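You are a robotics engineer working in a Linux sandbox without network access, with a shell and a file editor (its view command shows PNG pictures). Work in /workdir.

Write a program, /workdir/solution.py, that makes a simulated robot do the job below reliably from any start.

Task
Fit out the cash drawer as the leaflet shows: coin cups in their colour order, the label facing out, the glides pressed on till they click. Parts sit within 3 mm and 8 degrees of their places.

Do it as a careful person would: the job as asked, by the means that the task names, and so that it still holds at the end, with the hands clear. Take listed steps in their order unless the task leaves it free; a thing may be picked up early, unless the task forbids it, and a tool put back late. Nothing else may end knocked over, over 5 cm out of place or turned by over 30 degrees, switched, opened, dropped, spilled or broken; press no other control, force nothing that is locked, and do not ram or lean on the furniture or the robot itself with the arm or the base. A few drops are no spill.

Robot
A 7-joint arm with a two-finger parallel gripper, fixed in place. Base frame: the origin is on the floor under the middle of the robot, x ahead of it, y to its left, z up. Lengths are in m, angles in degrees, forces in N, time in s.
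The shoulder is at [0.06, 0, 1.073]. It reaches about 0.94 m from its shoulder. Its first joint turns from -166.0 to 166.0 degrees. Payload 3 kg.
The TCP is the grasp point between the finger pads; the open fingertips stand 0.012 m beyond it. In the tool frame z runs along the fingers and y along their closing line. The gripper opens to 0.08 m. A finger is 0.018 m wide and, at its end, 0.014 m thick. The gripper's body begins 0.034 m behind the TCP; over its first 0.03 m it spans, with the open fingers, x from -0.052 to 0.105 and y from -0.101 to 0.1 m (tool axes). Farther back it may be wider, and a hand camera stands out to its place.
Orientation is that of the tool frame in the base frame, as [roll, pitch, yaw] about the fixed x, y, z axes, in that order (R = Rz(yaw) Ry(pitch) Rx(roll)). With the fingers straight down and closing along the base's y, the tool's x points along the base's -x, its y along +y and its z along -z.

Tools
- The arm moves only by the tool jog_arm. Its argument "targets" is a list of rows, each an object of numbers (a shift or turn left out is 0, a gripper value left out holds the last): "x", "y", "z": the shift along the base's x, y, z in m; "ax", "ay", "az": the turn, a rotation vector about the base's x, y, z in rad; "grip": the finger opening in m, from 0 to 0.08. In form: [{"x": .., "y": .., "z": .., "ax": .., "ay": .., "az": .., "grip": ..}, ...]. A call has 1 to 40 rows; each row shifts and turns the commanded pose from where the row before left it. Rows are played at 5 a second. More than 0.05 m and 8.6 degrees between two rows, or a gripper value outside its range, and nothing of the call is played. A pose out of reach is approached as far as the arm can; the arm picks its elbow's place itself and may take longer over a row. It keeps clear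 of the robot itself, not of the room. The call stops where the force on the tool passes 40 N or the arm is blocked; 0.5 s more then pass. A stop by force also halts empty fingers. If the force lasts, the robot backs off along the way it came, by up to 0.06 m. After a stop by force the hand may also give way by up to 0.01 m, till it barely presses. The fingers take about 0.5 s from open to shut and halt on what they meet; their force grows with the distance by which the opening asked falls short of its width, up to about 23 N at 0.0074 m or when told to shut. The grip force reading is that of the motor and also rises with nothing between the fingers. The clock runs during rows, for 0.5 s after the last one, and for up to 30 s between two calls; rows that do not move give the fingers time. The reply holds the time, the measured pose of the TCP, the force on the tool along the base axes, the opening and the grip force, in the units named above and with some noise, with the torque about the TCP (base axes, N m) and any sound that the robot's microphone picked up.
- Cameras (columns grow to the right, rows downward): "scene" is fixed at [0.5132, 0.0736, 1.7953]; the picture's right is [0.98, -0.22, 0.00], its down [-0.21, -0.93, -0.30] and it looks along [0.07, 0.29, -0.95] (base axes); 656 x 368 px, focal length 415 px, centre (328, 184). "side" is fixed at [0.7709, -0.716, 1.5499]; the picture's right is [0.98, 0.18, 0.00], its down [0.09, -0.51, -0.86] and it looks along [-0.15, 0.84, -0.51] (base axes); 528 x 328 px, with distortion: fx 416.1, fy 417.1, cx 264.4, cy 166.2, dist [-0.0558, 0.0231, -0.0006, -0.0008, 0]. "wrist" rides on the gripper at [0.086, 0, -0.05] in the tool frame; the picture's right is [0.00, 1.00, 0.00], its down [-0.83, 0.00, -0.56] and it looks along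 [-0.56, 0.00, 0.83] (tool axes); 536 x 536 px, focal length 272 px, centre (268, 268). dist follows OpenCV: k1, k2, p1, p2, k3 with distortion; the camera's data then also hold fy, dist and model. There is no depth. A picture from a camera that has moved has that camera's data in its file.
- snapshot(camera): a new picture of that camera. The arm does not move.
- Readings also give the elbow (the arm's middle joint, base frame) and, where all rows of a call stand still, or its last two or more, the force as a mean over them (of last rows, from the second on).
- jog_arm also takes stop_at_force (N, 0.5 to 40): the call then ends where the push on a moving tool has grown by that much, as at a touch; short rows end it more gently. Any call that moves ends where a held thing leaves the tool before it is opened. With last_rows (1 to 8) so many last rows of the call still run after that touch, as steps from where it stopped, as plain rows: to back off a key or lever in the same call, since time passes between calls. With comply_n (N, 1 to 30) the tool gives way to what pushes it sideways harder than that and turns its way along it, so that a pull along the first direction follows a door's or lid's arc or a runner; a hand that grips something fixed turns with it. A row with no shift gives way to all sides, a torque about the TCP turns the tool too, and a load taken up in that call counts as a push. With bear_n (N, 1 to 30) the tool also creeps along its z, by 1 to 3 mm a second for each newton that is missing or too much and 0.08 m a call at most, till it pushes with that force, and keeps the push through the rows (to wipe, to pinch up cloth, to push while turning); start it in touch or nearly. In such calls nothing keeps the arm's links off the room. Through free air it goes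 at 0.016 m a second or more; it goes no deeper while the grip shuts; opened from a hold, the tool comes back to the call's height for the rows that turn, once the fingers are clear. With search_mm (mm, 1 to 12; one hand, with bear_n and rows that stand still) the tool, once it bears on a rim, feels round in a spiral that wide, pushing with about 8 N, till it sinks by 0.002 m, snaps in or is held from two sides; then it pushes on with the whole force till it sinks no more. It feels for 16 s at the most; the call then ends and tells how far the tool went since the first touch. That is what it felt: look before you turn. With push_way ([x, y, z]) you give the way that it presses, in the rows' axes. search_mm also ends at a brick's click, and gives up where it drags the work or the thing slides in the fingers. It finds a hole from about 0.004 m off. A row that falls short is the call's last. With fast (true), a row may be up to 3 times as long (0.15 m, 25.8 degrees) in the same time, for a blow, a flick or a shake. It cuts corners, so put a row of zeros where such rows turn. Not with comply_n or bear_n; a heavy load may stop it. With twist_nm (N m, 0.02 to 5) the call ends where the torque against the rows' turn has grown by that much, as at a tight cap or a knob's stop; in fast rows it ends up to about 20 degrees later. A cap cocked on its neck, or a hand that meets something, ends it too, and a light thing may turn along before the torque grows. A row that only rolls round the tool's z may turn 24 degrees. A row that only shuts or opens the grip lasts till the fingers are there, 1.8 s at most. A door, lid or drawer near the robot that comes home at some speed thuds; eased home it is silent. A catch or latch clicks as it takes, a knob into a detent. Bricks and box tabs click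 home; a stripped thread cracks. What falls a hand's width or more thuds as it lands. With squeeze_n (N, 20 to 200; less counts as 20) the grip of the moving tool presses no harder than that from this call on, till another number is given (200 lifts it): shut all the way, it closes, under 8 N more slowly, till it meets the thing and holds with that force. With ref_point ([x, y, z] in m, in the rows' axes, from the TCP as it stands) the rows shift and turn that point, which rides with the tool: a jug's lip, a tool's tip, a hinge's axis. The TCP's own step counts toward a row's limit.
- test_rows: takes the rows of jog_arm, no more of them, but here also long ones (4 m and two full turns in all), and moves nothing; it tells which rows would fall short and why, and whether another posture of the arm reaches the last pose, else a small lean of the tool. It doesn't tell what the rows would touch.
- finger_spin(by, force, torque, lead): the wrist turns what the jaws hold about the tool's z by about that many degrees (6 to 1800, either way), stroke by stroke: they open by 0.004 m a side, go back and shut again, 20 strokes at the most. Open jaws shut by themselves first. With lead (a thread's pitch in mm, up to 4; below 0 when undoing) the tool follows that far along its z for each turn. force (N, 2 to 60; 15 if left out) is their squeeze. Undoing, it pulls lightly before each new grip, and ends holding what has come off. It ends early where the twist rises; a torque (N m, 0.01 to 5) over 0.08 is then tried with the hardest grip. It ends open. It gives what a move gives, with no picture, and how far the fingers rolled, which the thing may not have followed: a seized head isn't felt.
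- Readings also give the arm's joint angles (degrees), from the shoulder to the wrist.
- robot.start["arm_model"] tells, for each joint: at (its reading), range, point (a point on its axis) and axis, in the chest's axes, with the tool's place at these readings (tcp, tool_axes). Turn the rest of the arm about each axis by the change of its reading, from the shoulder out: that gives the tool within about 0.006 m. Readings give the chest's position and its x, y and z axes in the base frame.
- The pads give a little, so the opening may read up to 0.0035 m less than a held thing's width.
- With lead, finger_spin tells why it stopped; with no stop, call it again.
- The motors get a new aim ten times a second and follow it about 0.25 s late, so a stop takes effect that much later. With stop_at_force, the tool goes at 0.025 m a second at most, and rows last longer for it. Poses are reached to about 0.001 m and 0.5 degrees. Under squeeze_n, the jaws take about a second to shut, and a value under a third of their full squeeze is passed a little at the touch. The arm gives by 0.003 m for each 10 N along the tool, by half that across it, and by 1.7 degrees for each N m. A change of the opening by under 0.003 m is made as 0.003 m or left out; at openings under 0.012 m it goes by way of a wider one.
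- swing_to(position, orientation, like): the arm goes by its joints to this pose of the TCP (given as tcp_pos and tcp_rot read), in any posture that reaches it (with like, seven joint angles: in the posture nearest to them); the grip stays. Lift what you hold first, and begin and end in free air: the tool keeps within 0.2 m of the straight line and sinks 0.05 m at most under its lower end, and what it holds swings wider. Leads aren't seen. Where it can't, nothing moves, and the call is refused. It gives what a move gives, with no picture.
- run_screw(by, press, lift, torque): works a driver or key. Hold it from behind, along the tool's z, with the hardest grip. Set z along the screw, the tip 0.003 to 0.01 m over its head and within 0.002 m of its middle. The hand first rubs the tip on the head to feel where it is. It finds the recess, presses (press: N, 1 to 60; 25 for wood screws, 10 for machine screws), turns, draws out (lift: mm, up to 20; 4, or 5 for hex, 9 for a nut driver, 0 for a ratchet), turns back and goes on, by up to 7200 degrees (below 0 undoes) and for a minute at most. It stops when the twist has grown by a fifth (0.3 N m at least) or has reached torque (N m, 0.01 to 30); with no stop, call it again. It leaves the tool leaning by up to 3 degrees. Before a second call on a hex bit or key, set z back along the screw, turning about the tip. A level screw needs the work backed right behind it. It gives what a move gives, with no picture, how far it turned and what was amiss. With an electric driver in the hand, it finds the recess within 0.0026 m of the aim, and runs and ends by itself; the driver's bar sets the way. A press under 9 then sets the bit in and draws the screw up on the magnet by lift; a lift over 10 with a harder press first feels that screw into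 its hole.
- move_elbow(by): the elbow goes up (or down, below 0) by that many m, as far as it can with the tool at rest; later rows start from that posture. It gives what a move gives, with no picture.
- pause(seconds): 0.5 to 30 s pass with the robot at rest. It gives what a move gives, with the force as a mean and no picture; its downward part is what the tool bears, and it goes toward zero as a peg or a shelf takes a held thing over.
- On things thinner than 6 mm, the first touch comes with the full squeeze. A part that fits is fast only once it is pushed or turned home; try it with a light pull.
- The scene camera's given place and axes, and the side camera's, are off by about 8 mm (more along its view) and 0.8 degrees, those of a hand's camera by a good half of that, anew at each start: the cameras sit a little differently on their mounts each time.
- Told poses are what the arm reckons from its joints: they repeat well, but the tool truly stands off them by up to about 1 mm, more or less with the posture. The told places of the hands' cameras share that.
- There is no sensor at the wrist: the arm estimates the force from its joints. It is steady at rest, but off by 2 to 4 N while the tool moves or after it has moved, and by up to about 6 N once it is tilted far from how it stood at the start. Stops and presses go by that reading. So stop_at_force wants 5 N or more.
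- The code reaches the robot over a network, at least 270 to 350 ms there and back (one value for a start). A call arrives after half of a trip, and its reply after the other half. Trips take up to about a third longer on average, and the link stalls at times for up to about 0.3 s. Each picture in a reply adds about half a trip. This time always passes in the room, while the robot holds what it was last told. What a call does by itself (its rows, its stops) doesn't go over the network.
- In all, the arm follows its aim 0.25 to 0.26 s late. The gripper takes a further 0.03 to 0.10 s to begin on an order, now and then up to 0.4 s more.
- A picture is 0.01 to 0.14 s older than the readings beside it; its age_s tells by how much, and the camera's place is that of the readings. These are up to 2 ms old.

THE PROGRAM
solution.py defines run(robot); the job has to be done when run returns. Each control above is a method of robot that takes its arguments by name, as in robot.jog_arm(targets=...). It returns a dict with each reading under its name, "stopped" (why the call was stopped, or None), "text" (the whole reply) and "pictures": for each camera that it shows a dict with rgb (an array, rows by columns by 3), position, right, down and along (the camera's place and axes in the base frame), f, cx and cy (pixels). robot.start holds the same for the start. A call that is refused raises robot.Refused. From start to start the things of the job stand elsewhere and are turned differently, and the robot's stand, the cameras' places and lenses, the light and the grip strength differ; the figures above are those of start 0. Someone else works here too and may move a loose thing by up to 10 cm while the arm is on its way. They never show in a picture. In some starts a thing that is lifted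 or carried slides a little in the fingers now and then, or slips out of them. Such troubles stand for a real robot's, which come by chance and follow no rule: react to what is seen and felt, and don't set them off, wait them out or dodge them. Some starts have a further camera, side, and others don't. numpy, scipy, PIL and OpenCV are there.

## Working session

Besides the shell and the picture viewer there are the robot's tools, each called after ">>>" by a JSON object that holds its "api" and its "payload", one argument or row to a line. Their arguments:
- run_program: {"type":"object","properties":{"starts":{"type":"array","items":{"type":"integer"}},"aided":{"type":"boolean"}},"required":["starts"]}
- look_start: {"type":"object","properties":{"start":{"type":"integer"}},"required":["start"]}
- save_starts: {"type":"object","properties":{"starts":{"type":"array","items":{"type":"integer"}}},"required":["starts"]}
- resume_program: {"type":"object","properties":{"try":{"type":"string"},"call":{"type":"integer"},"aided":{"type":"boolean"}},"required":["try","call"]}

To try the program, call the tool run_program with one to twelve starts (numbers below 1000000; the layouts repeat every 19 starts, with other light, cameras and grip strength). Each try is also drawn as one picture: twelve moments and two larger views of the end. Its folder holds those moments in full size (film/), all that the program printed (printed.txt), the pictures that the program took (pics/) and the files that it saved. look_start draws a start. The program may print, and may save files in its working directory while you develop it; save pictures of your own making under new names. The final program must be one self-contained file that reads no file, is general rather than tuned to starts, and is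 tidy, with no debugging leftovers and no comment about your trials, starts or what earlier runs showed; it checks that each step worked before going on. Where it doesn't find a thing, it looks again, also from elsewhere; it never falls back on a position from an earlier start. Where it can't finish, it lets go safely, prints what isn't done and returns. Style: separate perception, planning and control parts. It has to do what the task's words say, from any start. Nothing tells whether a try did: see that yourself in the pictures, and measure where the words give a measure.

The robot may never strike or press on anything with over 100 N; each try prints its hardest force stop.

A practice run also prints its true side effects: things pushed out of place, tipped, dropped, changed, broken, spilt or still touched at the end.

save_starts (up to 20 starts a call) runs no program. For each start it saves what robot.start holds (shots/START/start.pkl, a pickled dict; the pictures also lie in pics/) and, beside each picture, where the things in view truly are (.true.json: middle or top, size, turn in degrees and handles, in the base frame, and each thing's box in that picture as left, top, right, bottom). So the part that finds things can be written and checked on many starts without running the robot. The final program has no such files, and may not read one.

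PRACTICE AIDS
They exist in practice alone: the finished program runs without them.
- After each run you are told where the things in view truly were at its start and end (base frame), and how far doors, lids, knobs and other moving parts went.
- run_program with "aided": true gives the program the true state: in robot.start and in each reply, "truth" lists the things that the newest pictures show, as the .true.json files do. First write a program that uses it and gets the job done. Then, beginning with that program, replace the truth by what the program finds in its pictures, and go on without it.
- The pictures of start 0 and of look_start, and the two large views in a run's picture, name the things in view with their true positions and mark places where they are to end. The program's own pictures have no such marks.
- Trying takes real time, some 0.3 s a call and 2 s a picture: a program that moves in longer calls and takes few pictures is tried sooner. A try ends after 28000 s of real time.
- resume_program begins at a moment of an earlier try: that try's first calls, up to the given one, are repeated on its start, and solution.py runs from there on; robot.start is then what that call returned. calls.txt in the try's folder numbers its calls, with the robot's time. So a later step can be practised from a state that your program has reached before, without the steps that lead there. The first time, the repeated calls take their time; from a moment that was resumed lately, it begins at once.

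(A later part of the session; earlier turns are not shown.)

>>> {"api": "run_program", "payload": {
  "starts": [1,2,3,4,5,6,7,8],
  "aided": true
}}

```text
start 1: the program ran to its end; ended at 199 s after 116 calls; force stops 0; side effects: none; picture: runs/007_start1/film.png
truly, at the start (base frame, m): long divider middle [0.271, 0.655, 0.767], turned 45.0 degrees; cross divider middle [0.354, 0.569, 0.767], turned 45.0 degrees; cross divider middle [0.326, 0.598, 0.767], turned 45.0 degrees; cross divider middle [0.298, 0.626, 0.767], turned 45.0 degrees; yellow coin cup middle [0.697, 0.275, 0.775], turned -45.0 degrees; note weight middle [0.653, 0.12, 0.77], turned 50.0 degrees; red coin cup middle [0.576, 0.175, 0.775], turned -39.0 degrees; note weight middle [0.714, 0.15, 0.77], turned 38.0 degrees; green coin cup middle [0.752, 0.336, 0.775], turned -53.0 degrees; note weight middle [0.755, 0.195, 0.77], turned 48.0 degrees; blue coin cup middle [0.641, 0.212, 0.775], turned -46.0 degrees; note weight middle [0.819, 0.256, 0.77], turned 45.0 degrees; drawer lock middle [0.481, 0.241, 0.767], turned -45.0 degrees; drawer pull middle [0.401, 0.316, 0.759], turned -45.0 degrees; cash label middle [0.327, 0.398, 0.764], turned -45.0 degrees; drawer glide middle [0.202, 0.632, 0.764], turned -173.0 degrees
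truly, at the end (base frame, m): long divider middle [0.271, 0.656, 0.767], turned 45.0 degrees; cross divider middle [0.354, 0.57, 0.767], turned 45.0 degrees; cross divider middle [0.326, 0.598, 0.767], turned 45.0 degrees; cross divider middle [0.298, 0.626, 0.767], turned 45.0 degrees; yellow coin cup middle [0.697, 0.275, 0.775], turned -45.0 degrees; note weight middle [0.653, 0.12, 0.77], turned 50.0 degrees; red coin cup middle [0.576, 0.175, 0.775], turned -39.0 degrees; note weight middle [0.714, 0.15, 0.77], turned 38.0 degrees; green coin cup middle [0.752, 0.336, 0.775], turned -53.0 degrees; note weight middle [0.755, 0.195, 0.77], turned 48.0 degrees; blue coin cup middle [0.641, 0.212, 0.775], turned -46.0 degrees; note weight middle [0.819, 0.256, 0.77], turned 45.0 degrees; drawer lock middle [0.481, 0.24, 0.767], turned -45.0 degrees; drawer pull middle [0.401, 0.316, 0.759], turned -45.0 degrees; cash label middle [0.328, 0.398, 0.764], turned -45.0 degrees; drawer glide middle [0.202, 0.632, 0.764], turned -173.0 degrees
grip cross divider tool -0.6 0.2 19.3 yaw 0 tilt 0 op 0.0016 28.0 t 13.1 []
lift cross divider tool -1.1 0.6 18.9 yaw 0 tilt 0 op 0.0016 28.2 t 17.0 []
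there cross divider tool -0.7 -1.0 19.7 yaw 0 tilt 0 op 0.0016 28.1 t 22.0 []
back cross divider tool -0.3 -0.3 18.9 yaw 0 tilt 0 op 0.0016 27.7 t 27.2 []
grip long divider tool -0.3 -0.3 19.8 yaw 0 tilt 0 op 0.0016 27.9 t 43.2 []
lift long divider tool -0.1 -0.0 19.5 yaw 0 tilt 0 op 0.0016 27.7 t 47.0 []
there long divider tool -0.1 0.1 20.1 yaw 1 tilt 0 op 0.0016 27.8 t 53.3 []
back long divider tool -0.0 -0.6 20.3 yaw 0 tilt 0 op 0.0016 28.1 t 59.6 []
seen red coin cup [0.223 0.024 0.775] 6.0
seen red coin cup [0.223 0.024 0.775] 6.0
grip red coin cup tool -0.0 0.3 26.7 yaw -90 tilt 0 op 0.0024 28.5 t 84.1 []
lift red coin cup tool 0.3 0.1 26.1 yaw -90 tilt 0 op 0.0024 28.3 t 87.7 []
there red coin cup tool 0.7 -0.3 26.3 yaw -90 tilt 0 op 0.0024 28.2 t 93.3 []
back red coin cup tool 0.8 0.2 26.3 yaw -90 tilt 1 op 0.0024 28.0 t 98.7 []
seen blue coin cup [0.243 0.096 0.775] -1.0
seen blue coin cup [0.243 0.096 0.775] -1.0
grip blue coin cup tool 0.3 -0.1 26.3 yaw -90 tilt 0 op 0.0024 27.8 t 120.3 []
lift blue coin cup tool 0.1 0.2 25.8 yaw -90 tilt 0 op 0.0024 28.3 t 124.0 []
there blue coin cup tool 0.1 -0.5 26.2 yaw -90 tilt 1 op 0.0024 27.6 t 129.5 []
back blue coin cup tool 0.1 -0.2 26.0 yaw -90 tilt 0 op 0.0024 28.4 t 135.1 []
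grip drawer lock tool -0.1 -2.8 24.4 yaw 0 tilt 0 op 0.0036 28.1 t 152.0 []
lift drawer lock tool -0.1 -3.5 23.8 yaw 0 tilt 0 op 0.0036 28.0 t 155.8 []
there drawer lock tool -0.5 -2.8 24.3 yaw 0 tilt 0 op 0.0036 27.8 t 159.8 []
back drawer lock tool -0.5 -2.6 24.0 yaw 0 tilt 0 op 0.0036 28.2 t 163.8 []
grip cash label tool 1.4 -0.3 22.1 yaw 0 tilt 0 op 0.0016 27.7 t 180.7 []
lift cash label tool 0.6 0.1 22.1 yaw 0 tilt 1 op 0.0016 28.1 t 184.6 []
there cash label tool 0.6 -0.1 22.2 yaw 0 tilt 0 op 0.0016 28.1 t 188.3 []
back cash label tool 1.0 -0.3 21.7 yaw 0 tilt 0 op 0.0016 27.8 t 192.1 []
STOP stopped in row 8: the force on the tool changed by as much as was asked; the commanded pose now lies on the row's line, as far along as the tool got

start 2: the program ran to its end; ended at 193 s after 116 calls; force stops 0; side effects: none; picture: runs/007_start2/film.png
truly, at the start (base frame, m): long divider middle [0.342, 0.585, 0.767], turned 45.0 degrees; cross divider middle [0.425, 0.499, 0.767], turned 45.0 degrees; cross divider middle [0.397, 0.527, 0.767], turned 45.0 degrees; cross divider middle [0.368, 0.555, 0.767], turned 45.0 degrees; yellow coin cup middle [0.766, 0.207, 0.775], turned -45.0 degrees; note weight middle [0.707, 0.015, 0.77], turned 67.0 degrees; red coin cup middle [0.664, 0.106, 0.775], turned -39.0 degrees; note weight middle [0.78, 0.085, 0.77], turned -147.0 degrees; green coin cup middle [0.82, 0.268, 0.775], turned 147.0 degrees; note weight middle [0.818, 0.126, 0.77], turned 43.0 degrees; blue coin cup middle [0.716, 0.153, 0.775], turned -45.0 degrees; note weight middle [0.89, 0.191, 0.77], turned -83.0 degrees; drawer lock middle [0.552, 0.17, 0.767], turned -45.0 degrees; drawer pull middle [0.472, 0.245,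 0.759], turned -45.0 degrees; cash label middle [0.398, 0.327, 0.764], turned -45.0 degrees; drawer glide middle [0.285, 0.588, 0.764], turned -155.0 degrees
truly, at the end (base frame, m): long divider middle [0.343, 0.585, 0.767], turned 45.0 degrees; cross divider middle [0.425, 0.498, 0.767], turned 45.0 degrees; cross divider middle [0.397, 0.527, 0.767], turned 45.0 degrees; cross divider middle [0.368, 0.555, 0.767], turned 45.0 degrees; yellow coin cup middle [0.766, 0.207, 0.775], turned -45.0 degrees; note weight middle [0.707, 0.015, 0.77], turned 67.0 degrees; red coin cup middle [0.665, 0.107, 0.775], turned -39.0 degrees; note weight middle [0.78, 0.085, 0.77], turned -147.0 degrees; green coin cup middle [0.82, 0.268, 0.775], turned 147.0 degrees; note weight middle [0.818, 0.126, 0.77], turned 43.0 degrees; blue coin cup middle [0.716, 0.152, 0.775], turned -45.0 degrees; note weight middle [0.89, 0.191, 0.77], turned -83.0 degrees; drawer lock middle [0.551, 0.17, 0.767], turned -45.0 degrees; drawer pull middle [0.472, 0.245, 0.759], turned -45.0 degrees; cash label middle [0.398, 0.328, 0.764], turned -45.0 degrees; drawer glide middle [0.285, 0.588, 0.764], turned -155.0 degrees
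grip cross divider tool 0.6 0.2 21.1 yaw 0 tilt 1 op 0.0014 23.9 t 13.2 []
lift cross divider tool 0.7 0.0 20.9 yaw 0 tilt 0 op 0.0014 23.8 t 16.9 []
there cross divider tool 1.0 -0.6 21.5 yaw 0 tilt 0 op 0.0014 23.8 t 21.8 []
back cross divider tool 0.4 0.1 21.6 yaw 0 tilt 0 op 0.0014 24.3 t 26.9 []
grip long divider tool -0.5 -0.5 19.5 yaw 0 tilt 0 op 0.0018 24.2 t 43.0 []
lift long divider tool -0.8 -0.3 19.9 yaw 0 tilt 0 op 0.0018 24.1 t 46.7 []
there long divider tool -0.3 0.4 19.8 yaw 0 tilt 0 op 0.0018 23.8 t 52.9 []
back long divider tool -0.7 0.1 19.9 yaw 0 tilt 0 op 0.0018 23.9 t 59.1 []
seen red coin cup [0.234 0.037 0.775] 6.0
seen red coin cup [0.234 0.037 0.775] 6.0
grip red coin cup tool -0.8 -0.5 26.1 yaw -90 tilt 0 op 0.0024 24.0 t 82.9 []
lift red coin cup tool -1.3 -0.4 26.5 yaw -90 tilt 0 op 0.0024 23.8 t 86.4 []
there red coin cup tool -0.6 0.2 26.4 yaw -90 tilt 0 op 0.0024 23.7 t 91.8 []
back red coin cup tool -1.2 -0.1 25.9 yaw -90 tilt 0 op 0.0024 24.6 t 97.1 []
seen blue coin cup [0.238 0.107 0.775] 0.0
seen blue coin cup [0.238 0.107 0.775] 0.0
grip blue coin cup tool 0.7 -0.1 26.1 yaw -90 tilt 0 op 0.0024 23.6 t 117.5 []
lift blue coin cup tool -0.2 -0.2 25.6 yaw -90 tilt 0 op 0.0024 23.7 t 121.1 []
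there blue coin cup tool 0.4 -0.1 25.8 yaw -90 tilt 0 op 0.0024 24.1 t 126.2 []
back blue coin cup tool 0.1 0.1 25.4 yaw -90 tilt 0 op 0.0024 24.3 t 131.5 []
grip drawer lock tool 0.6 -2.5 23.8 yaw 0 tilt 0 op 0.0035 24.2 t 147.9 []
lift drawer lock tool 0.4 -2.8 23.1 yaw 0 tilt 0 op 0.0035 24.1 t 151.7 []
there drawer lock tool 0.1 -2.7 23.6 yaw 0 tilt 0 op 0.0035 24.0 t 155.4 []
back drawer lock tool 1.0 -2.7 24.2 yaw 0 tilt 0 op 0.0035 23.2 t 159.1 []
grip cash label tool 1.6 -0.1 22.5 yaw 0 tilt 1 op 0.0018 23.9 t 175.2 []
lift cash label tool 0.9 -0.4 22.9 yaw 0 tilt 1 op 0.0018 23.5 t 178.9 []
there cash label tool 0.7 0.3 22.9 yaw 0 tilt 1 op 0.0018 23.5 t 182.5 []
back cash label tool 1.0 -0.1 22.2 yaw 0 tilt 1 op 0.0018 24.2 t 186.0 []

start 3: the program ran to its end; ended at 193 s after 116 calls; force stops 0; side effects: none; picture: runs/007_start3/film.png
truly, at the start (base frame, m): long divider middle [0.271, 0.585, 0.767], turned 45.0 degrees; cross divider middle [0.354, 0.499, 0.767], turned 45.0 degrees; cross divider middle [0.326, 0.527, 0.767], turned 45.0 degrees; cross divider middle [0.298, 0.555, 0.767], turned 45.0 degrees; yellow coin cup middle [0.697, 0.204, 0.775], turned -45.0 degrees; note weight middle [0.657, 0.055, 0.77], turned 42.0 degrees; red coin cup middle [0.58, 0.119, 0.775], turned 54.0 degrees; note weight middle [0.705, 0.083, 0.77], turned 49.0 degrees; green coin cup middle [0.748, 0.252, 0.775], turned -46.0 degrees; note weight middle [0.772, 0.139, 0.77], turned 41.0 degrees; blue coin cup middle [0.645, 0.162, 0.775], turned -54.0 degrees; note weight middle [0.802, 0.177, 0.77], turned 42.0 degrees; drawer lock middle [0.481, 0.17, 0.767], turned -45.0 degrees; drawer pull middle [0.401, 0.245, 0.759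], turned -45.0 degrees; cash label middle [0.327, 0.327, 0.764], turned -45.0 degrees; drawer glide middle [0.172, 0.541, 0.764], turned -29.0 degrees
truly, at the end (base frame, m): long divider middle [0.27, 0.584, 0.767], turned 45.0 degrees; cross divider middle [0.356, 0.498, 0.767], turned 45.0 degrees; cross divider middle [0.326, 0.527, 0.767], turned 45.0 degrees; cross divider middle [0.298, 0.555, 0.767], turned 45.0 degrees; yellow coin cup middle [0.697, 0.204, 0.775], turned -45.0 degrees; note weight middle [0.657, 0.055, 0.77], turned 42.0 degrees; red coin cup middle [0.58, 0.12, 0.775], turned 54.0 degrees; note weight middle [0.705, 0.083, 0.77], turned 49.0 degrees; green coin cup middle [0.748, 0.252, 0.775], turned -46.0 degrees; note weight middle [0.772, 0.139, 0.77], turned 41.0 degrees; blue coin cup middle [0.646, 0.162, 0.775], turned -54.0 degrees; note weight middle [0.802, 0.177, 0.77], turned 42.0 degrees; drawer lock middle [0.481, 0.17, 0.767], turned -44.0 degrees; drawer pull middle [0.401, 0.245, 0.759], turned -45.0 degrees; cash label middle [0.327, 0.328, 0.764], turned -45.0 degrees; drawer glide middle [0.172, 0.541, 0.764], turned -29.0 degrees
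grip cross divider tool -0.1 0.1 19.3 yaw 0 tilt 0 op 0.0014 35.9 t 15.8 []
lift cross divider tool -0.4 0.0 19.8 yaw 0 tilt 0 op 0.0014 36.2 t 19.4 []
there cross divider tool -0.1 -0.1 18.9 yaw 0 tilt 0 op 0.0014 35.4 t 24.2 []
back cross divider tool 0.5 -0.4 19.6 yaw 0 tilt 0 op 0.0014 36.0 t 29.0 []
STOP stopped in row 8: the force on the tool changed by as much as was asked; the commanded pose now lies on the row's line, as far along as the tool got
grip long divider tool 0.1 0.4 19.9 yaw 0 tilt 0 op 0.0016 36.4 t 44.7 []
lift long divider tool 0.6 -0.4 19.6 yaw 0 tilt 0 op 0.0016 36.6 t 48.4 []
there long divider tool 0.1 0.8 19.7 yaw 0 tilt 1 op 0.0016 35.8 t 54.4 []
back long divider tool 1.0 -0.1 19.9 yaw 0 tilt 0 op 0.0016 36.5 t 60.4 []
seen red coin cup [0.216 0.037 0.775] 99.0
seen red coin cup [0.216 0.037 0.775] 99.0
grip red coin cup tool 0.8 0.6 26.2 yaw 90 tilt 0 op 0.002 36.5 t 85.0 []
lift red coin cup tool 0.5 -0.3 25.8 yaw 90 tilt 0 op 0.002 35.9 t 88.3 []
there red coin cup tool 0.4 0.2 25.7 yaw 90 tilt 0 op 0.002 36.2 t 93.3 []
back red coin cup tool 0.9 -0.1 25.5 yaw 90 tilt 0 op 0.002 36.1 t 98.5 []
seen blue coin cup [0.231 0.114 0.775] -9.0
seen blue coin cup [0.231 0.114 0.775] -9.0
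grip blue coin cup tool -0.3 0.3 26.4 yaw -90 tilt 0 op 0.002 35.8 t 120.2 []
lift blue coin cup tool -1.0 -0.6 26.5 yaw -90 tilt 0 op 0.002 36.0 t 123.6 []
there blue coin cup tool -0.8 -0.4 26.7 yaw -90 tilt 1 op 0.002 35.7 t 128.6 []
back blue coin cup tool -0.1 -0.6 26.9 yaw -90 tilt 0 op 0.002 36.1 t 133.5 []
grip drawer lock tool 0.9 -1.9 24.4 yaw 0 tilt 0 op 0.0034 35.9 t 149.5 []
lift drawer lock tool 0.2 -2.3 24.7 yaw 0 tilt 1 op 0.0034 36.0 t 153.0 []
there drawer lock tool 0.6 -2.6 24.4 yaw 0 tilt 1 op 0.0034 36.2 t 156.6 []
back drawer lock tool 0.9 -2.1 24.4 yaw 0 tilt 1 op 0.0034 36.2 t 160.3 []
grip cash label tool -0.2 1.1 22.3 yaw 0 tilt 0 op 0.0016 36.2 t 176.1 []
lift cash label tool -0.1 -0.1 22.2 yaw 0 tilt 0 op 0.0016 35.9 t 179.7 []
there cash label tool -0.6 0.8 22.4 yaw 0 tilt 0 op 0.0016 36.4 t 183.1 []
back cash label tool -0.4 -0.1 21.9 yaw 0 tilt 0 op 0.0016 35.9 t 186.4 []

start 4: the program ran to its end; ended at 185 s after 116 calls; force stops 0; side effects: none; picture: runs/007_start4/film.png
truly, at the start (base frame, m): long divider middle [0.2, 0.585, 0.767], turned 45.0 degrees; cross divider middle [0.284, 0.499, 0.767], turned 45.0 degrees; cross divider middle [0.255, 0.527, 0.767], turned 45.0 degrees; cross divider middle [0.227, 0.555, 0.767], turned 45.0 degrees; yellow coin cup middle [0.621, 0.213, 0.775], turned -35.0 degrees; note weight middle [0.597, 0.041, 0.77], turned 40.0 degrees; red coin cup middle [0.523, 0.101, 0.775], turned -45.0 degrees; note weight middle [0.643, 0.1, 0.77], turned 49.0 degrees; green coin cup middle [0.677, 0.256, 0.775], turned -45.0 degrees; note weight middle [0.704, 0.131, 0.77], turned 67.0 degrees; blue coin cup middle [0.56, 0.167, 0.775], turned 130.0 degrees; note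 weight middle [0.748, 0.186, 0.77], turned 45.0 degrees; drawer lock middle [0.41, 0.17, 0.767], turned -45.0 degrees; drawer pull middle [0.331, 0.245, 0.759], turned -45.0 degrees; cash label middle [0.257, 0.327, 0.764], turned -45.0 degrees; drawer glide middle [0.183, 0.627, 0.764], turned 98.0 degrees
truly, at the end (base frame, m): long divider middle [0.201, 0.585, 0.767], turned 45.0 degrees; cross divider middle [0.279, 0.502, 0.776], turned 45.0 degrees; cross divider middle [0.255, 0.527, 0.767], turned 45.0 degrees; cross divider middle [0.227, 0.555, 0.767], turned 45.0 degrees; yellow coin cup middle [0.621, 0.213, 0.775], turned -35.0 degrees; note weight middle [0.597, 0.041, 0.77], turned 40.0 degrees; red coin cup middle [0.523, 0.101, 0.775], turned -45.0 degrees; note weight middle [0.643, 0.1, 0.77], turned 49.0 degrees; green coin cup middle [0.677, 0.256, 0.775], turned -45.0 degrees; note weight middle [0.704, 0.131, 0.77], turned 67.0 degrees; blue coin cup middle [0.561, 0.167, 0.775], turned 130.0 degrees; note weight middle [0.748, 0.186, 0.77], turned 45.0 degrees; drawer lock middle [0.41, 0.169, 0.767], turned -45.0 degrees; drawer pull middle [0.331, 0.245, 0.759], turned -45.0 degrees; cash label middle [0.256, 0.328, 0.764], turned -45.0 degrees; drawer glide middle [0.183, 0.627, 0.764], turned 98.0 degrees
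grip cross divider tool 1.1 -0.3 20.3 yaw 0 tilt 1 op 0.0014 23.2 t 12.5 []
lift cross divider tool 1.8 -1.1 20.4 yaw 0 tilt 1 op 0.0014 22.9 t 16.1 []
there cross divider tool 1.3 -0.1 20.9 yaw 0 tilt 1 op 0.0014 23.4 t 20.9 []
back cross divider tool 2.0 -0.7 20.5 yaw 0 tilt 1 op 0.0014 23.4 t 25.7 []
STOP stopped in row 8: the force on the tool changed by as much as was asked; the commanded pose now lies on the row's line, as far along as the tool got
grip long divider tool 0.2 -0.2 20.0 yaw 0 tilt 1 op 0.0017 23.4 t 40.7 []
lift long divider tool -0.1 -0.7 20.1 yaw 1 tilt 0 op 0.0017 23.0 t 44.2 []
there long divider tool -0.8 -0.6 25.1 yaw 0 tilt 0 op 0.0017 22.8 t 50.2 []
back long divider tool -0.2 -0.8 24.8 yaw 0 tilt 0 op 0.0017 23.4 t 56.2 []
STOP stopped in row 8: the force on the tool changed by as much as was asked; the commanded pose now lies on the row's line, as far along as the tool got
seen red coin cup [0.238 0.034 0.775] 0.0
seen red coin cup [0.238 0.034 0.775] 0.0
grip red coin cup tool 0.4 -0.1 26.6 yaw -90 tilt 0 op 0.0024 22.9 t 78.6 []
lift red coin cup tool 0.6 -0.4 26.9 yaw -90 tilt 1 op 0.0024 22.7 t 82.1 []
there red coin cup tool 0.0 0.0 26.9 yaw -90 tilt 0 op 0.0024 23.2 t 87.2 []
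back red coin cup tool 0.5 0.2 26.6 yaw -90 tilt 0 op 0.0024 22.7 t 92.4 []
seen blue coin cup [0.217 0.107 0.775] 175.0
seen blue coin cup [0.217 0.107 0.775] 175.0
grip blue coin cup tool -1.0 -0.2 25.7 yaw 90 tilt 0 op 0.0024 23.0 t 112.0 []
lift blue coin cup tool -1.2 -0.2 25.8 yaw 90 tilt 0 op 0.0024 22.7 t 115.3 []
there blue coin cup tool -1.5 -0.6 25.8 yaw 90 tilt 0 op 0.0024 23.4 t 120.0 []
back blue coin cup tool -0.1 -0.5 30.6 yaw 90 tilt 1 op 0.002 23.3 t 124.8 []
STOP stopped in row 6: the force on the tool changed by as much as was asked; the commanded pose now lies on the row's line, as far along as the tool got
grip drawer lock tool -0.2 -3.9 23.5 yaw 0 tilt 0 op 0.0037 23.1 t 140.9 []
lift drawer lock tool -0.1 -3.4 24.1 yaw 0 tilt 1 op 0.0037 22.9 t 144.5 []
there drawer lock tool -0.1 -3.0 23.4 yaw 0 tilt 1 op 0.0034 23.2 t 148.0 []
back drawer lock tool 0.2 -4.0 23.7 yaw 0 tilt 1 op 0.0034 22.8 t 151.9 []
grip cash label tool 0.9 -1.1 22.0 yaw 0 tilt 1 op 0.0017 23.6 t 167.8 []
lift cash label tool 0.5 0.1 22.2 yaw 0 tilt 1 op 0.0017 23.0 t 171.4 []
there cash label tool 0.5 -0.1 22.3 yaw 0 tilt 1 op 0.0017 22.9 t 174.7 []
back cash label tool 0.8 -0.8 22.9 yaw 0 tilt 0 op 0.0017 22.9 t 178.3 []

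start 5: the program ran to its end; ended at 192 s after 116 calls; force stops 0; side effects: none; picture: runs/007_start5/film.png
truly, at the start (base frame, m): long divider middle [0.2, 0.514, 0.767], turned 45.0 degrees; cross divider middle [0.284, 0.428, 0.767], turned 45.0 degrees; cross divider middle [0.255, 0.456, 0.767], turned 45.0 degrees; cross divider middle [0.227, 0.484, 0.767], turned 45.0 degrees; yellow coin cup middle [0.625, 0.14, 0.775], turned -44.0 degrees; note weight middle [0.591, -0.06, 0.77], turned -30.0 degrees; red coin cup middle [0.532, 0.008, 0.775], turned 121.0 degrees; note weight middle [0.639, 0.011, 0.77], turned 35.0 degrees; green coin cup middle [0.677, 0.185, 0.775], turned -45.0 degrees; note weight middle [0.695, 0.063, 0.77], turned 52.0 degrees; blue coin cup middle [0.562, 0.075, 0.775], turned -49.0 degrees; note weight middle [0.743, 0.115, 0.77], turned 41.0 degrees; drawer lock middle [0.41, 0.099, 0.767], turned -45.0 degrees; drawer pull middle [0.331, 0.174, 0.759], turned -45.0 degrees; cash label middle [0.257, 0.257, 0.764], turned -45.0 degrees; drawer glide middle [0.139, 0.519, 0.764], turned -22.0 degrees
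truly, at the end (base frame, m): long divider middle [0.2, 0.514, 0.767], turned 45.0 degrees; cross divider middle [0.285, 0.429, 0.767], turned 45.0 degrees; cross divider middle [0.255, 0.456, 0.767], turned 45.0 degrees; cross divider middle [0.227, 0.484, 0.767], turned 45.0 degrees; yellow coin cup middle [0.625, 0.14, 0.775], turned -44.0 degrees; note weight middle [0.591, -0.06, 0.77], turned -30.0 degrees; red coin cup middle [0.532, 0.008, 0.775], turned 121.0 degrees; note weight middle [0.639, 0.011, 0.77], turned 35.0 degrees; green coin cup middle [0.677, 0.185, 0.775], turned -45.0 degrees; note weight middle [0.695, 0.063, 0.77], turned 52.0 degrees; blue coin cup middle [0.562, 0.075, 0.775], turned -50.0 degrees; note weight middle [0.743, 0.115, 0.77], turned 41.0 degrees; drawer lock middle [0.411, 0.099, 0.767], turned -45.0 degrees; drawer pull middle [0.331, 0.174, 0.759], turned -45.0 degrees; cash label middle [0.256, 0.257, 0.764], turned -45.0 degrees; drawer glide middle [0.139, 0.519, 0.764], turned -22.0 degrees
grip cross divider tool -0.4 -0.2 20.0 yaw 0 tilt 0 op 0.0016 22.3 t 14.2 []
lift cross divider tool 0.5 0.2 19.9 yaw 0 tilt 0 op 0.0016 21.7 t 17.9 []
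there cross divider tool -0.5 -0.2 19.7 yaw 0 tilt 0 op 0.0016 22.0 t 22.7 []
back cross divider tool 0.4 -0.1 19.9 yaw 0 tilt 0 op 0.0016 22.5 t 27.6 []
STOP stopped in row 8: the force on the tool changed by as much as was asked; the commanded pose now lies on the row's line, as far along as the tool got
grip long divider tool -0.9 -0.2 19.8 yaw 0 tilt 1 op 0.0018 21.9 t 43.0 []
lift long divider tool -0.6 -0.6 19.9 yaw 0 tilt 0 op 0.0018 22.1 t 46.6 []
there long divider tool -0.1 -0.4 19.6 yaw 0 tilt 1 op 0.0018 21.9 t 52.6 []
back long divider tool -0.4 -0.4 19.7 yaw 0 tilt 0 op 0.0018 22.1 t 58.7 []
STOP stopped in row 8: the force on the tool changed by as much as was asked; the commanded pose now lies on the row's line, as far along as the tool got
seen red coin cup [0.26  0.025 0.775] 166.0
seen red coin cup [0.26  0.025 0.775] 166.0
grip red coin cup tool -0.7 0.3 25.9 yaw 90 tilt 0 op 0.0023 21.8 t 83.6 []
lift red coin cup tool 0.4 -0.1 25.8 yaw 90 tilt 1 op 0.0023 21.8 t 87.0 []
there red coin cup tool -0.1 -0.5 25.7 yaw 90 tilt 0 op 0.0023 22.1 t 92.5 []
back red coin cup tool -0.3 -0.2 26.0 yaw 90 tilt 0 op 0.0023 21.9 t 98.1 []
seen blue coin cup [0.233 0.093 0.775] -4.0
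seen blue coin cup [0.233 0.093 0.775] -4.0
grip blue coin cup tool 0.0 -0.5 26.2 yaw -90 tilt 0 op 0.0023 22.1 t 118.0 []
lift blue coin cup tool -0.0 -0.7 26.0 yaw -90 tilt 0 op 0.0023 21.9 t 121.5 []
there blue coin cup tool 0.2 0.1 26.0 yaw -90 tilt 0 op 0.0023 22.1 t 126.6 []
back blue coin cup tool -0.7 -0.2 26.2 yaw -90 tilt 0 op 0.0023 21.7 t 131.6 []
grip drawer lock tool 1.3 -3.1 24.2 yaw 0 tilt 0 op 0.0036 21.7 t 147.9 []
lift drawer lock tool 0.9 -2.8 23.9 yaw 0 tilt 1 op 0.0036 22.0 t 151.6 []
there drawer lock tool 1.1 -3.2 23.9 yaw 0 tilt 0 op 0.0036 22.4 t 155.3 []
back drawer lock tool 1.1 -2.7 23.9 yaw 0 tilt 0 op 0.0036 22.5 t 158.9 []
grip cash label tool 1.8 -0.4 21.2 yaw 0 tilt 1 op 0.0018 22.0 t 174.8 []
lift cash label tool 1.5 0.6 21.6 yaw 0 tilt 1 op 0.0018 21.8 t 178.5 []
there cash label tool 1.7 0.3 20.6 yaw 0 tilt 0 op 0.0018 22.2 t 181.9 []
back cash label tool 1.3 0.3 20.9 yaw 0 tilt 0 op 0.0018 21.8 t 185.4 []
STOP stopped in row 8: the force on the tool changed by as much as was asked; the commanded pose now lies on the row's line, as far along as the tool got

start 6: the program ran to its end; ended at 195 s after 116 calls; force stops 0; side effects: none; picture: runs/007_start6/film.png
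truly, at the start (base frame, m): long divider middle [0.306, 0.691, 0.767], turned 45.0 degrees; cross divider middle [0.39, 0.605, 0.767], turned 45.0 degrees; cross divider middle [0.361, 0.633, 0.767], turned 45.0 degrees; cross divider middle [0.333, 0.661, 0.767], turned 45.0 degrees; yellow coin cup middle [0.736, 0.321, 0.775], turned -43.0 degrees; note weight middle [0.701, 0.141, 0.77], turned 51.0 degrees; red coin cup middle [0.629, 0.207, 0.775], turned -45.0 degrees; note weight middle [0.742, 0.184, 0.77], turned 42.0 degrees; green coin cup middle [0.783, 0.362, 0.775], turned -45.0 degrees; note weight middle [0.799, 0.249, 0.77], turned 42.0 degrees; blue coin cup middle [0.678, 0.254, 0.775], turned -45.0 degrees; note weight middle [0.843, 0.285, 0.77], turned 60.0 degrees; drawer lock middle [0.516, 0.276, 0.767], turned -45.0 degrees; drawer pull middle [0.437, 0.351, 0.759], turned -45.0 degrees; cash label middle [0.363, 0.433, 0.764], turned -45.0 degrees; drawer glide middle [0.273, 0.71, 0.764], turned -123.0 degrees
truly, at the end (base frame, m): long divider middle [0.306, 0.691, 0.767], turned 45.0 degrees; cross divider middle [0.39, 0.605, 0.767], turned 45.0 degrees; cross divider middle [0.361, 0.633, 0.767], turned 45.0 degrees; cross divider middle [0.333, 0.661, 0.767], turned 45.0 degrees; yellow coin cup middle [0.736, 0.321, 0.775], turned -43.0 degrees; note weight middle [0.701, 0.141, 0.77], turned 51.0 degrees; red coin cup middle [0.628, 0.207, 0.775], turned -45.0 degrees; note weight middle [0.742, 0.184, 0.77], turned 42.0 degrees; green coin cup middle [0.783, 0.362, 0.775], turned -45.0 degrees; note weight middle [0.799, 0.249, 0.77], turned 42.0 degrees; blue coin cup middle [0.678, 0.255, 0.775], turned -46.0 degrees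; note weight middle [0.843, 0.285, 0.77], turned 60.0 degrees; drawer lock middle [0.516, 0.276, 0.767], turned -44.0 degrees; drawer pull middle [0.437, 0.351, 0.759], turned -45.0 degrees; cash label middle [0.364, 0.432, 0.77], turned -46.0 degrees; drawer glide middle [0.273, 0.71, 0.764], turned -123.0 degrees
grip cross divider tool 0.6 -0.5 20.1 yaw 0 tilt 0 op 0.0014 34.9 t 14.2 []
lift cross divider tool 0.3 -0.1 19.9 yaw 0 tilt 0 op 0.0014 35.2 t 17.9 []
there cross divider tool 0.2 0.6 20.1 yaw 0 tilt 1 op 0.0014 34.4 t 23.5 []
back cross divider tool 0.5 -0.5 20.0 yaw 0 tilt 0 op 0.0014 35.3 t 28.4 []
grip long divider tool 0.0 0.3 19.2 yaw 0 tilt 0 op 0.0017 34.9 t 44.6 []
lift long divider tool 0.4 0.4 18.9 yaw 0 tilt 0 op 0.0017 35.4 t 48.3 []
there long divider tool 0.8 0.3 18.9 yaw 0 tilt 0 op 0.0017 34.6 t 54.4 []
back long divider tool 0.4 0.5 19.7 yaw 0 tilt 0 op 0.0017 34.9 t 60.4 []
seen red coin cup [0.238 0.034 0.775] 0.0
seen red coin cup [0.238 0.034 0.775] 0.0
grip red coin cup tool 0.8 0.1 25.8 yaw -90 tilt 0 op 0.0022 35.2 t 83.7 []
lift red coin cup tool -0.4 0.4 26.1 yaw -90 tilt 1 op 0.0022 35.0 t 87.2 []
there red coin cup tool 0.2 0.1 26.1 yaw -90 tilt 1 op 0.0022 34.8 t 92.5 []
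back red coin cup tool 0.6 0.4 25.9 yaw -90 tilt 0 op 0.0022 34.6 t 97.8 []
seen blue coin cup [0.239 0.102 0.775] 0.0
seen blue coin cup [0.239 0.102 0.775] 0.0
grip blue coin cup tool -0.7 -0.0 25.4 yaw -90 tilt 0 op 0.0022 35.1 t 118.0 []
lift blue coin cup tool -0.3 -0.0 25.2 yaw -90 tilt 0 op 0.0022 34.9 t 121.5 []
there blue coin cup tool -0.6 -0.5 24.9 yaw -90 tilt 0 op 0.0022 34.4 t 126.8 []
back blue coin cup tool -0.4 0.4 25.0 yaw -90 tilt 1 op 0.0022 34.7 t 132.0 []
grip drawer lock tool 0.4 -3.0 23.4 yaw 0 tilt 1 op 0.0034 35.2 t 148.6 []
lift drawer lock tool 0.7 -2.1 23.5 yaw 0 tilt 0 op 0.0034 34.5 t 152.3 []
there drawer lock tool 0.6 -3.0 23.0 yaw 0 tilt 1 op 0.0034 35.1 t 156.0 []
back drawer lock tool 1.1 -3.0 23.0 yaw 0 tilt 0 op 0.0034 35.1 t 159.7 []
grip cash label tool -0.6 -0.0 22.2 yaw 0 tilt 0 op 0.0017 34.8 t 177.1 []
lift cash label tool -0.3 0.6 22.1 yaw 0 tilt 0 op 0.0017 34.8 t 180.8 []
there cash label tool -0.7 -0.4 21.9 yaw 0 tilt 0 op 0.0017 35.3 t 184.3 []
back cash label tool -1.0 -0.0 22.4 yaw 0 tilt 0 op 0.0017 35.6 t 187.8 []
STOP stopped in row 8: the force on the tool changed by as much as was asked; the commanded pose now lies on the row's line, as far along as the tool got

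start 7: the program ran to its end; ended at 186 s after 116 calls; force stops 0; side effects: none; picture: runs/007_start7/film.png
truly, at the start (base frame, m): long divider middle [0.235, 0.549, 0.767], turned 45.0 degrees; cross divider middle [0.319, 0.463, 0.767], turned 45.0 degrees; cross divider middle [0.291, 0.491, 0.767], turned 45.0 degrees; cross divider middle [0.262, 0.52, 0.767], turned 45.0 degrees; yellow coin cup middle [0.645, 0.182, 0.775], turned 55.0 degrees; note weight middle [0.626, -0.003, 0.77], turned 43.0 degrees; red coin cup middle [0.568, 0.072, 0.775], turned -42.0 degrees; note weight middle [0.67, 0.041, 0.77], turned -140.0 degrees; green coin cup middle [0.713, 0.221, 0.775], turned -45.0 degrees; note weight middle [0.708, 0.122, 0.77], turned 56.0 degrees; blue coin cup middle [0.61, 0.117, 0.775], turned -45.0 degrees; note weight middle [0.783, 0.15, 0.77], turned 45.0 degrees; drawer lock middle [0.446, 0.135, 0.767], turned -45.0 degrees; drawer pull middle [0.366, 0.21, 0.759], turned -45.0 degrees; cash label middle [0.292, 0.292, 0.764], turned -45.0 degrees; drawer glide middle [0.166, 0.527, 0.764], turned 26.0 degrees
truly, at the end (base frame, m): long divider middle [0.236, 0.55, 0.767], turned 45.0 degrees; cross divider middle [0.319, 0.464, 0.767], turned 45.0 degrees; cross divider middle [0.291, 0.491, 0.767], turned 45.0 degrees; cross divider middle [0.262, 0.52, 0.767], turned 45.0 degrees; yellow coin cup middle [0.645, 0.182, 0.775], turned 55.0 degrees; note weight middle [0.626, -0.003, 0.77], turned 43.0 degrees; red coin cup middle [0.568, 0.072, 0.775], turned -42.0 degrees; note weight middle [0.67, 0.041, 0.77], turned -140.0 degrees; green coin cup middle [0.713, 0.221, 0.775], turned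 -45.0 degrees; note weight middle [0.708, 0.122, 0.77], turned 56.0 degrees; blue coin cup middle [0.609, 0.117, 0.775], turned -45.0 degrees; note weight middle [0.783, 0.15, 0.77], turned 45.0 degrees; drawer lock middle [0.446, 0.135, 0.767], turned -45.0 degrees; drawer pull middle [0.366, 0.21, 0.759], turned -45.0 degrees; cash label middle [0.292, 0.292, 0.764], turned -45.0 degrees; drawer glide middle [0.166, 0.527, 0.764], turned 26.0 degrees
grip cross divider tool 0.0 0.3 20.3 yaw 0 tilt 0 op 0.0015 25.1 t 12.4 []
lift cross divider tool 0.8 0.4 20.7 yaw 0 tilt 0 op 0.0015 25.3 t 16.0 []
there cross divider tool 0.0 -0.1 20.3 yaw 0 tilt 0 op 0.0015 25.3 t 20.7 []
back cross divider tool -0.5 0.6 20.2 yaw 0 tilt 0 op 0.0015 25.0 t 25.4 []
grip long divider tool -0.6 0.8 20.0 yaw 0 tilt 0 op 0.0019 25.6 t 40.6 []
lift long divider tool -0.0 0.8 19.9 yaw 0 tilt 0 op 0.0019 24.9 t 44.1 []
there long divider tool 0.4 0.4 20.0 yaw 0 tilt 0 op 0.0019 24.9 t 50.3 []
back long divider tool -0.4 0.1 20.2 yaw 0 tilt 0 op 0.0019 24.8 t 56.3 []
seen red coin cup [0.24  0.045 0.775] 3.0
seen red coin cup [0.24  0.045 0.775] 3.0
grip red coin cup tool 0.1 0.2 25.8 yaw -90 tilt 0 op 0.0022 25.3 t 79.0 []
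lift red coin cup tool -0.1 1.0 25.9 yaw -90 tilt 0 op 0.0022 24.6 t 82.3 []
there red coin cup tool 0.8 0.5 25.6 yaw -90 tilt 0 op 0.0022 25.0 t 87.5 []
back red coin cup tool -0.3 0.6 26.0 yaw -90 tilt 0 op 0.0022 25.3 t 92.6 []
seen blue coin cup [0.238 0.107 0.775] 0.0
seen blue coin cup [0.238 0.107 0.775] 0.0
grip blue coin cup tool -0.1 0.3 26.0 yaw -90 tilt 0 op 0.0022 25.3 t 112.5 []
lift blue coin cup tool 0.6 1.0 25.8 yaw -90 tilt 1 op 0.0022 25.0 t 115.9 []
there blue coin cup tool 0.2 0.9 25.8 yaw -90 tilt 0 op 0.0022 24.6 t 120.9 []
back blue coin cup tool -0.4 0.5 26.1 yaw -90 tilt 0 op 0.0022 24.8 t 125.9 []
grip drawer lock tool 0.0 -2.4 23.6 yaw 0 tilt 1 op 0.0033 25.6 t 141.9 []
lift drawer lock tool -0.1 -3.3 23.2 yaw 0 tilt 0 op 0.0033 24.8 t 145.4 []
there drawer lock tool -0.4 -2.3 23.5 yaw 0 tilt 0 op 0.0033 25.2 t 149.1 []
back drawer lock tool -0.3 -2.7 23.5 yaw 0 tilt 0 op 0.0033 24.8 t 152.8 []
grip cash label tool 0.6 -0.3 22.0 yaw 0 tilt 1 op 0.0019 24.9 t 168.6 []
lift cash label tool 0.5 -0.5 22.2 yaw 0 tilt 0 op 0.0019 24.5 t 172.1 []
there cash label tool 0.6 0.4 22.2 yaw 0 tilt 0 op 0.0019 25.1 t 175.4 []
back cash label tool 0.6 -0.2 22.7 yaw 0 tilt 0 op 0.0019 24.8 t 178.8 []

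start 8: the program ran to its end; ended at 192 s after 116 calls; force stops 0; side effects: none; picture: runs/007_start8/film.png
truly, at the start (base frame, m): long divider middle [0.235, 0.62, 0.767], turned 45.0 degrees; cross divider middle [0.319, 0.534, 0.767], turned 45.0 degrees; cross divider middle [0.291, 0.562, 0.767], turned 45.0 degrees; cross divider middle [0.262, 0.59, 0.767], turned 45.0 degrees; yellow coin cup middle [0.664, 0.25, 0.775], turned -40.0 degrees; note weight middle [0.629, 0.074, 0.77], turned 23.0 degrees; red coin cup middle [0.558, 0.136, 0.775], turned -45.0 degrees; note weight middle [0.674, 0.121, 0.77], turned 40.0 degrees; green coin cup middle [0.713, 0.291, 0.775], turned -45.0 degrees; note weight middle [0.709, 0.158, 0.77], turned 42.0 degrees; blue coin cup middle [0.611, 0.197, 0.775], turned -61.0 degrees; note weight middle [0.757, 0.226, 0.77], turned 152.0 degrees; drawer lock middle [0.446, 0.205, 0.767], turned -45.0 degrees; drawer pull middle [0.366, 0.28, 0.759], turned -45.0 degrees; cash label middle [0.292, 0.363, 0.764], turned -45.0 degrees; drawer glide middle [0.153, 0.605, 0.764], turned 21.0 degrees
truly, at the end (base frame, m): long divider middle [0.236, 0.621, 0.767], turned 45.0 degrees; cross divider middle [0.319, 0.533, 0.767], turned 45.0 degrees; cross divider middle [0.291, 0.562, 0.767], turned 45.0 degrees; cross divider middle [0.262, 0.59, 0.767], turned 45.0 degrees; yellow coin cup middle [0.664, 0.25, 0.775], turned -40.0 degrees; note weight middle [0.629, 0.074, 0.77], turned 23.0 degrees; red coin cup middle [0.559, 0.137, 0.775], turned -45.0 degrees; note weight middle [0.674, 0.121, 0.77], turned 40.0 degrees; green coin cup middle [0.713, 0.291, 0.775], turned -45.0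 degrees; note weight middle [0.709, 0.158, 0.77], turned 42.0 degrees; blue coin cup middle [0.612, 0.198, 0.775], turned -62.0 degrees; note weight middle [0.757, 0.226, 0.77], turned 152.0 degrees; drawer lock middle [0.446, 0.205, 0.767], turned -45.0 degrees; drawer pull middle [0.366, 0.28, 0.759], turned -45.0 degrees; cash label middle [0.328, 0.396, 0.743], turned -56.0 degrees; drawer glide middle [0.153, 0.605, 0.764], turned 21.0 degrees
grip cross divider tool -0.0 0.7 20.3 yaw 0 tilt 0 op 0.0014 37.2 t 15.2 []
lift cross divider tool -0.4 0.8 20.4 yaw 0 tilt 0 op 0.0014 37.3 t 18.8 []
there cross divider tool -0.1 0.3 20.6 yaw 0 tilt 0 op 0.0014 37.4 t 23.6 []
back cross divider tool 0.4 0.0 19.9 yaw 0 tilt 0 op 0.0014 37.3 t 28.4 []
grip long divider tool -0.4 -0.0 20.7 yaw 0 tilt 0 op 0.0017 37.4 t 43.8 []
lift long divider tool 0.1 0.4 20.6 yaw 0 tilt 0 op 0.0017 37.5 t 47.4 []
there long divider tool -0.4 -0.5 20.3 yaw 0 tilt 0 op 0.0017 37.1 t 53.4 []
back long divider tool -0.8 0.1 21.1 yaw 0 tilt 1 op 0.0017 36.7 t 59.3 []
STOP stopped in row 8: the force on the tool changed by as much as was asked; the commanded pose now lies on the row's line, as far along as the tool got
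seen red coin cup [0.238 0.034 0.775] 0.0
seen red coin cup [0.238 0.034 0.775] 0.0
grip red coin cup tool -0.6 -0.2 25.9 yaw -90 tilt 0 op 0.002 36.7 t 83.6 []
lift red coin cup tool -0.9 0.1 26.1 yaw -90 tilt 0 op 0.002 37.4 t 87.0 []
there red coin cup tool -0.8 0.7 26.0 yaw -90 tilt 0 op 0.002 36.7 t 92.2 []
back red coin cup tool -0.6 0.4 26.1 yaw -90 tilt 0 op 0.002 36.9 t 97.3 []
seen blue coin cup [0.232 0.115 0.775] -16.0
seen blue coin cup [0.232 0.115 0.775] -16.0
grip blue coin cup tool 0.0 0.1 25.3 yaw -90 tilt 0 op 0.002 36.9 t 117.3 []
lift blue coin cup tool -0.5 0.2 25.0 yaw -90 tilt 1 op 0.002 36.7 t 120.6 []
there blue coin cup tool -0.2 -0.3 25.3 yaw -90 tilt 1 op 0.002 36.7 t 125.6 []
back blue coin cup tool 0.0 0.6 25.1 yaw -90 tilt 1 op 0.002 36.5 t 130.6 []
grip drawer lock tool 0.6 -2.8 23.2 yaw 0 tilt 0 op 0.0032 37.4 t 146.3 []
lift drawer lock tool 1.0 -3.1 23.6 yaw 0 tilt 0 op 0.0032 37.1 t 149.9 []
there drawer lock tool 1.2 -3.2 23.3 yaw 0 tilt 0 op 0.0032 37.0 t 153.5 []
back drawer lock tool 1.1 -2.8 23.3 yaw 0 tilt 0 op 0.0032 37.1 t 157.1 []
grip cash label tool -0.3 -0.4 21.8 yaw 0 tilt 0 op 0.0017 37.1 t 174.3 []
lift cash label tool -0.2 -0.4 21.5 yaw 0 tilt 1 op 0.0017 37.5 t 177.9 []
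there cash label tool -0.1 -0.4 22.0 yaw 0 tilt 0 op 0.0017 37.0 t 181.2 []
back cash label tool 0.6 -0.3 21.8 yaw 0 tilt 0 op 0.0017 37.0 t 184.6 []
STOP stopped in row 8: the force on the tool changed by as much as was asked; the commanded pose now lies on the row's line, as far along as the tool got
```

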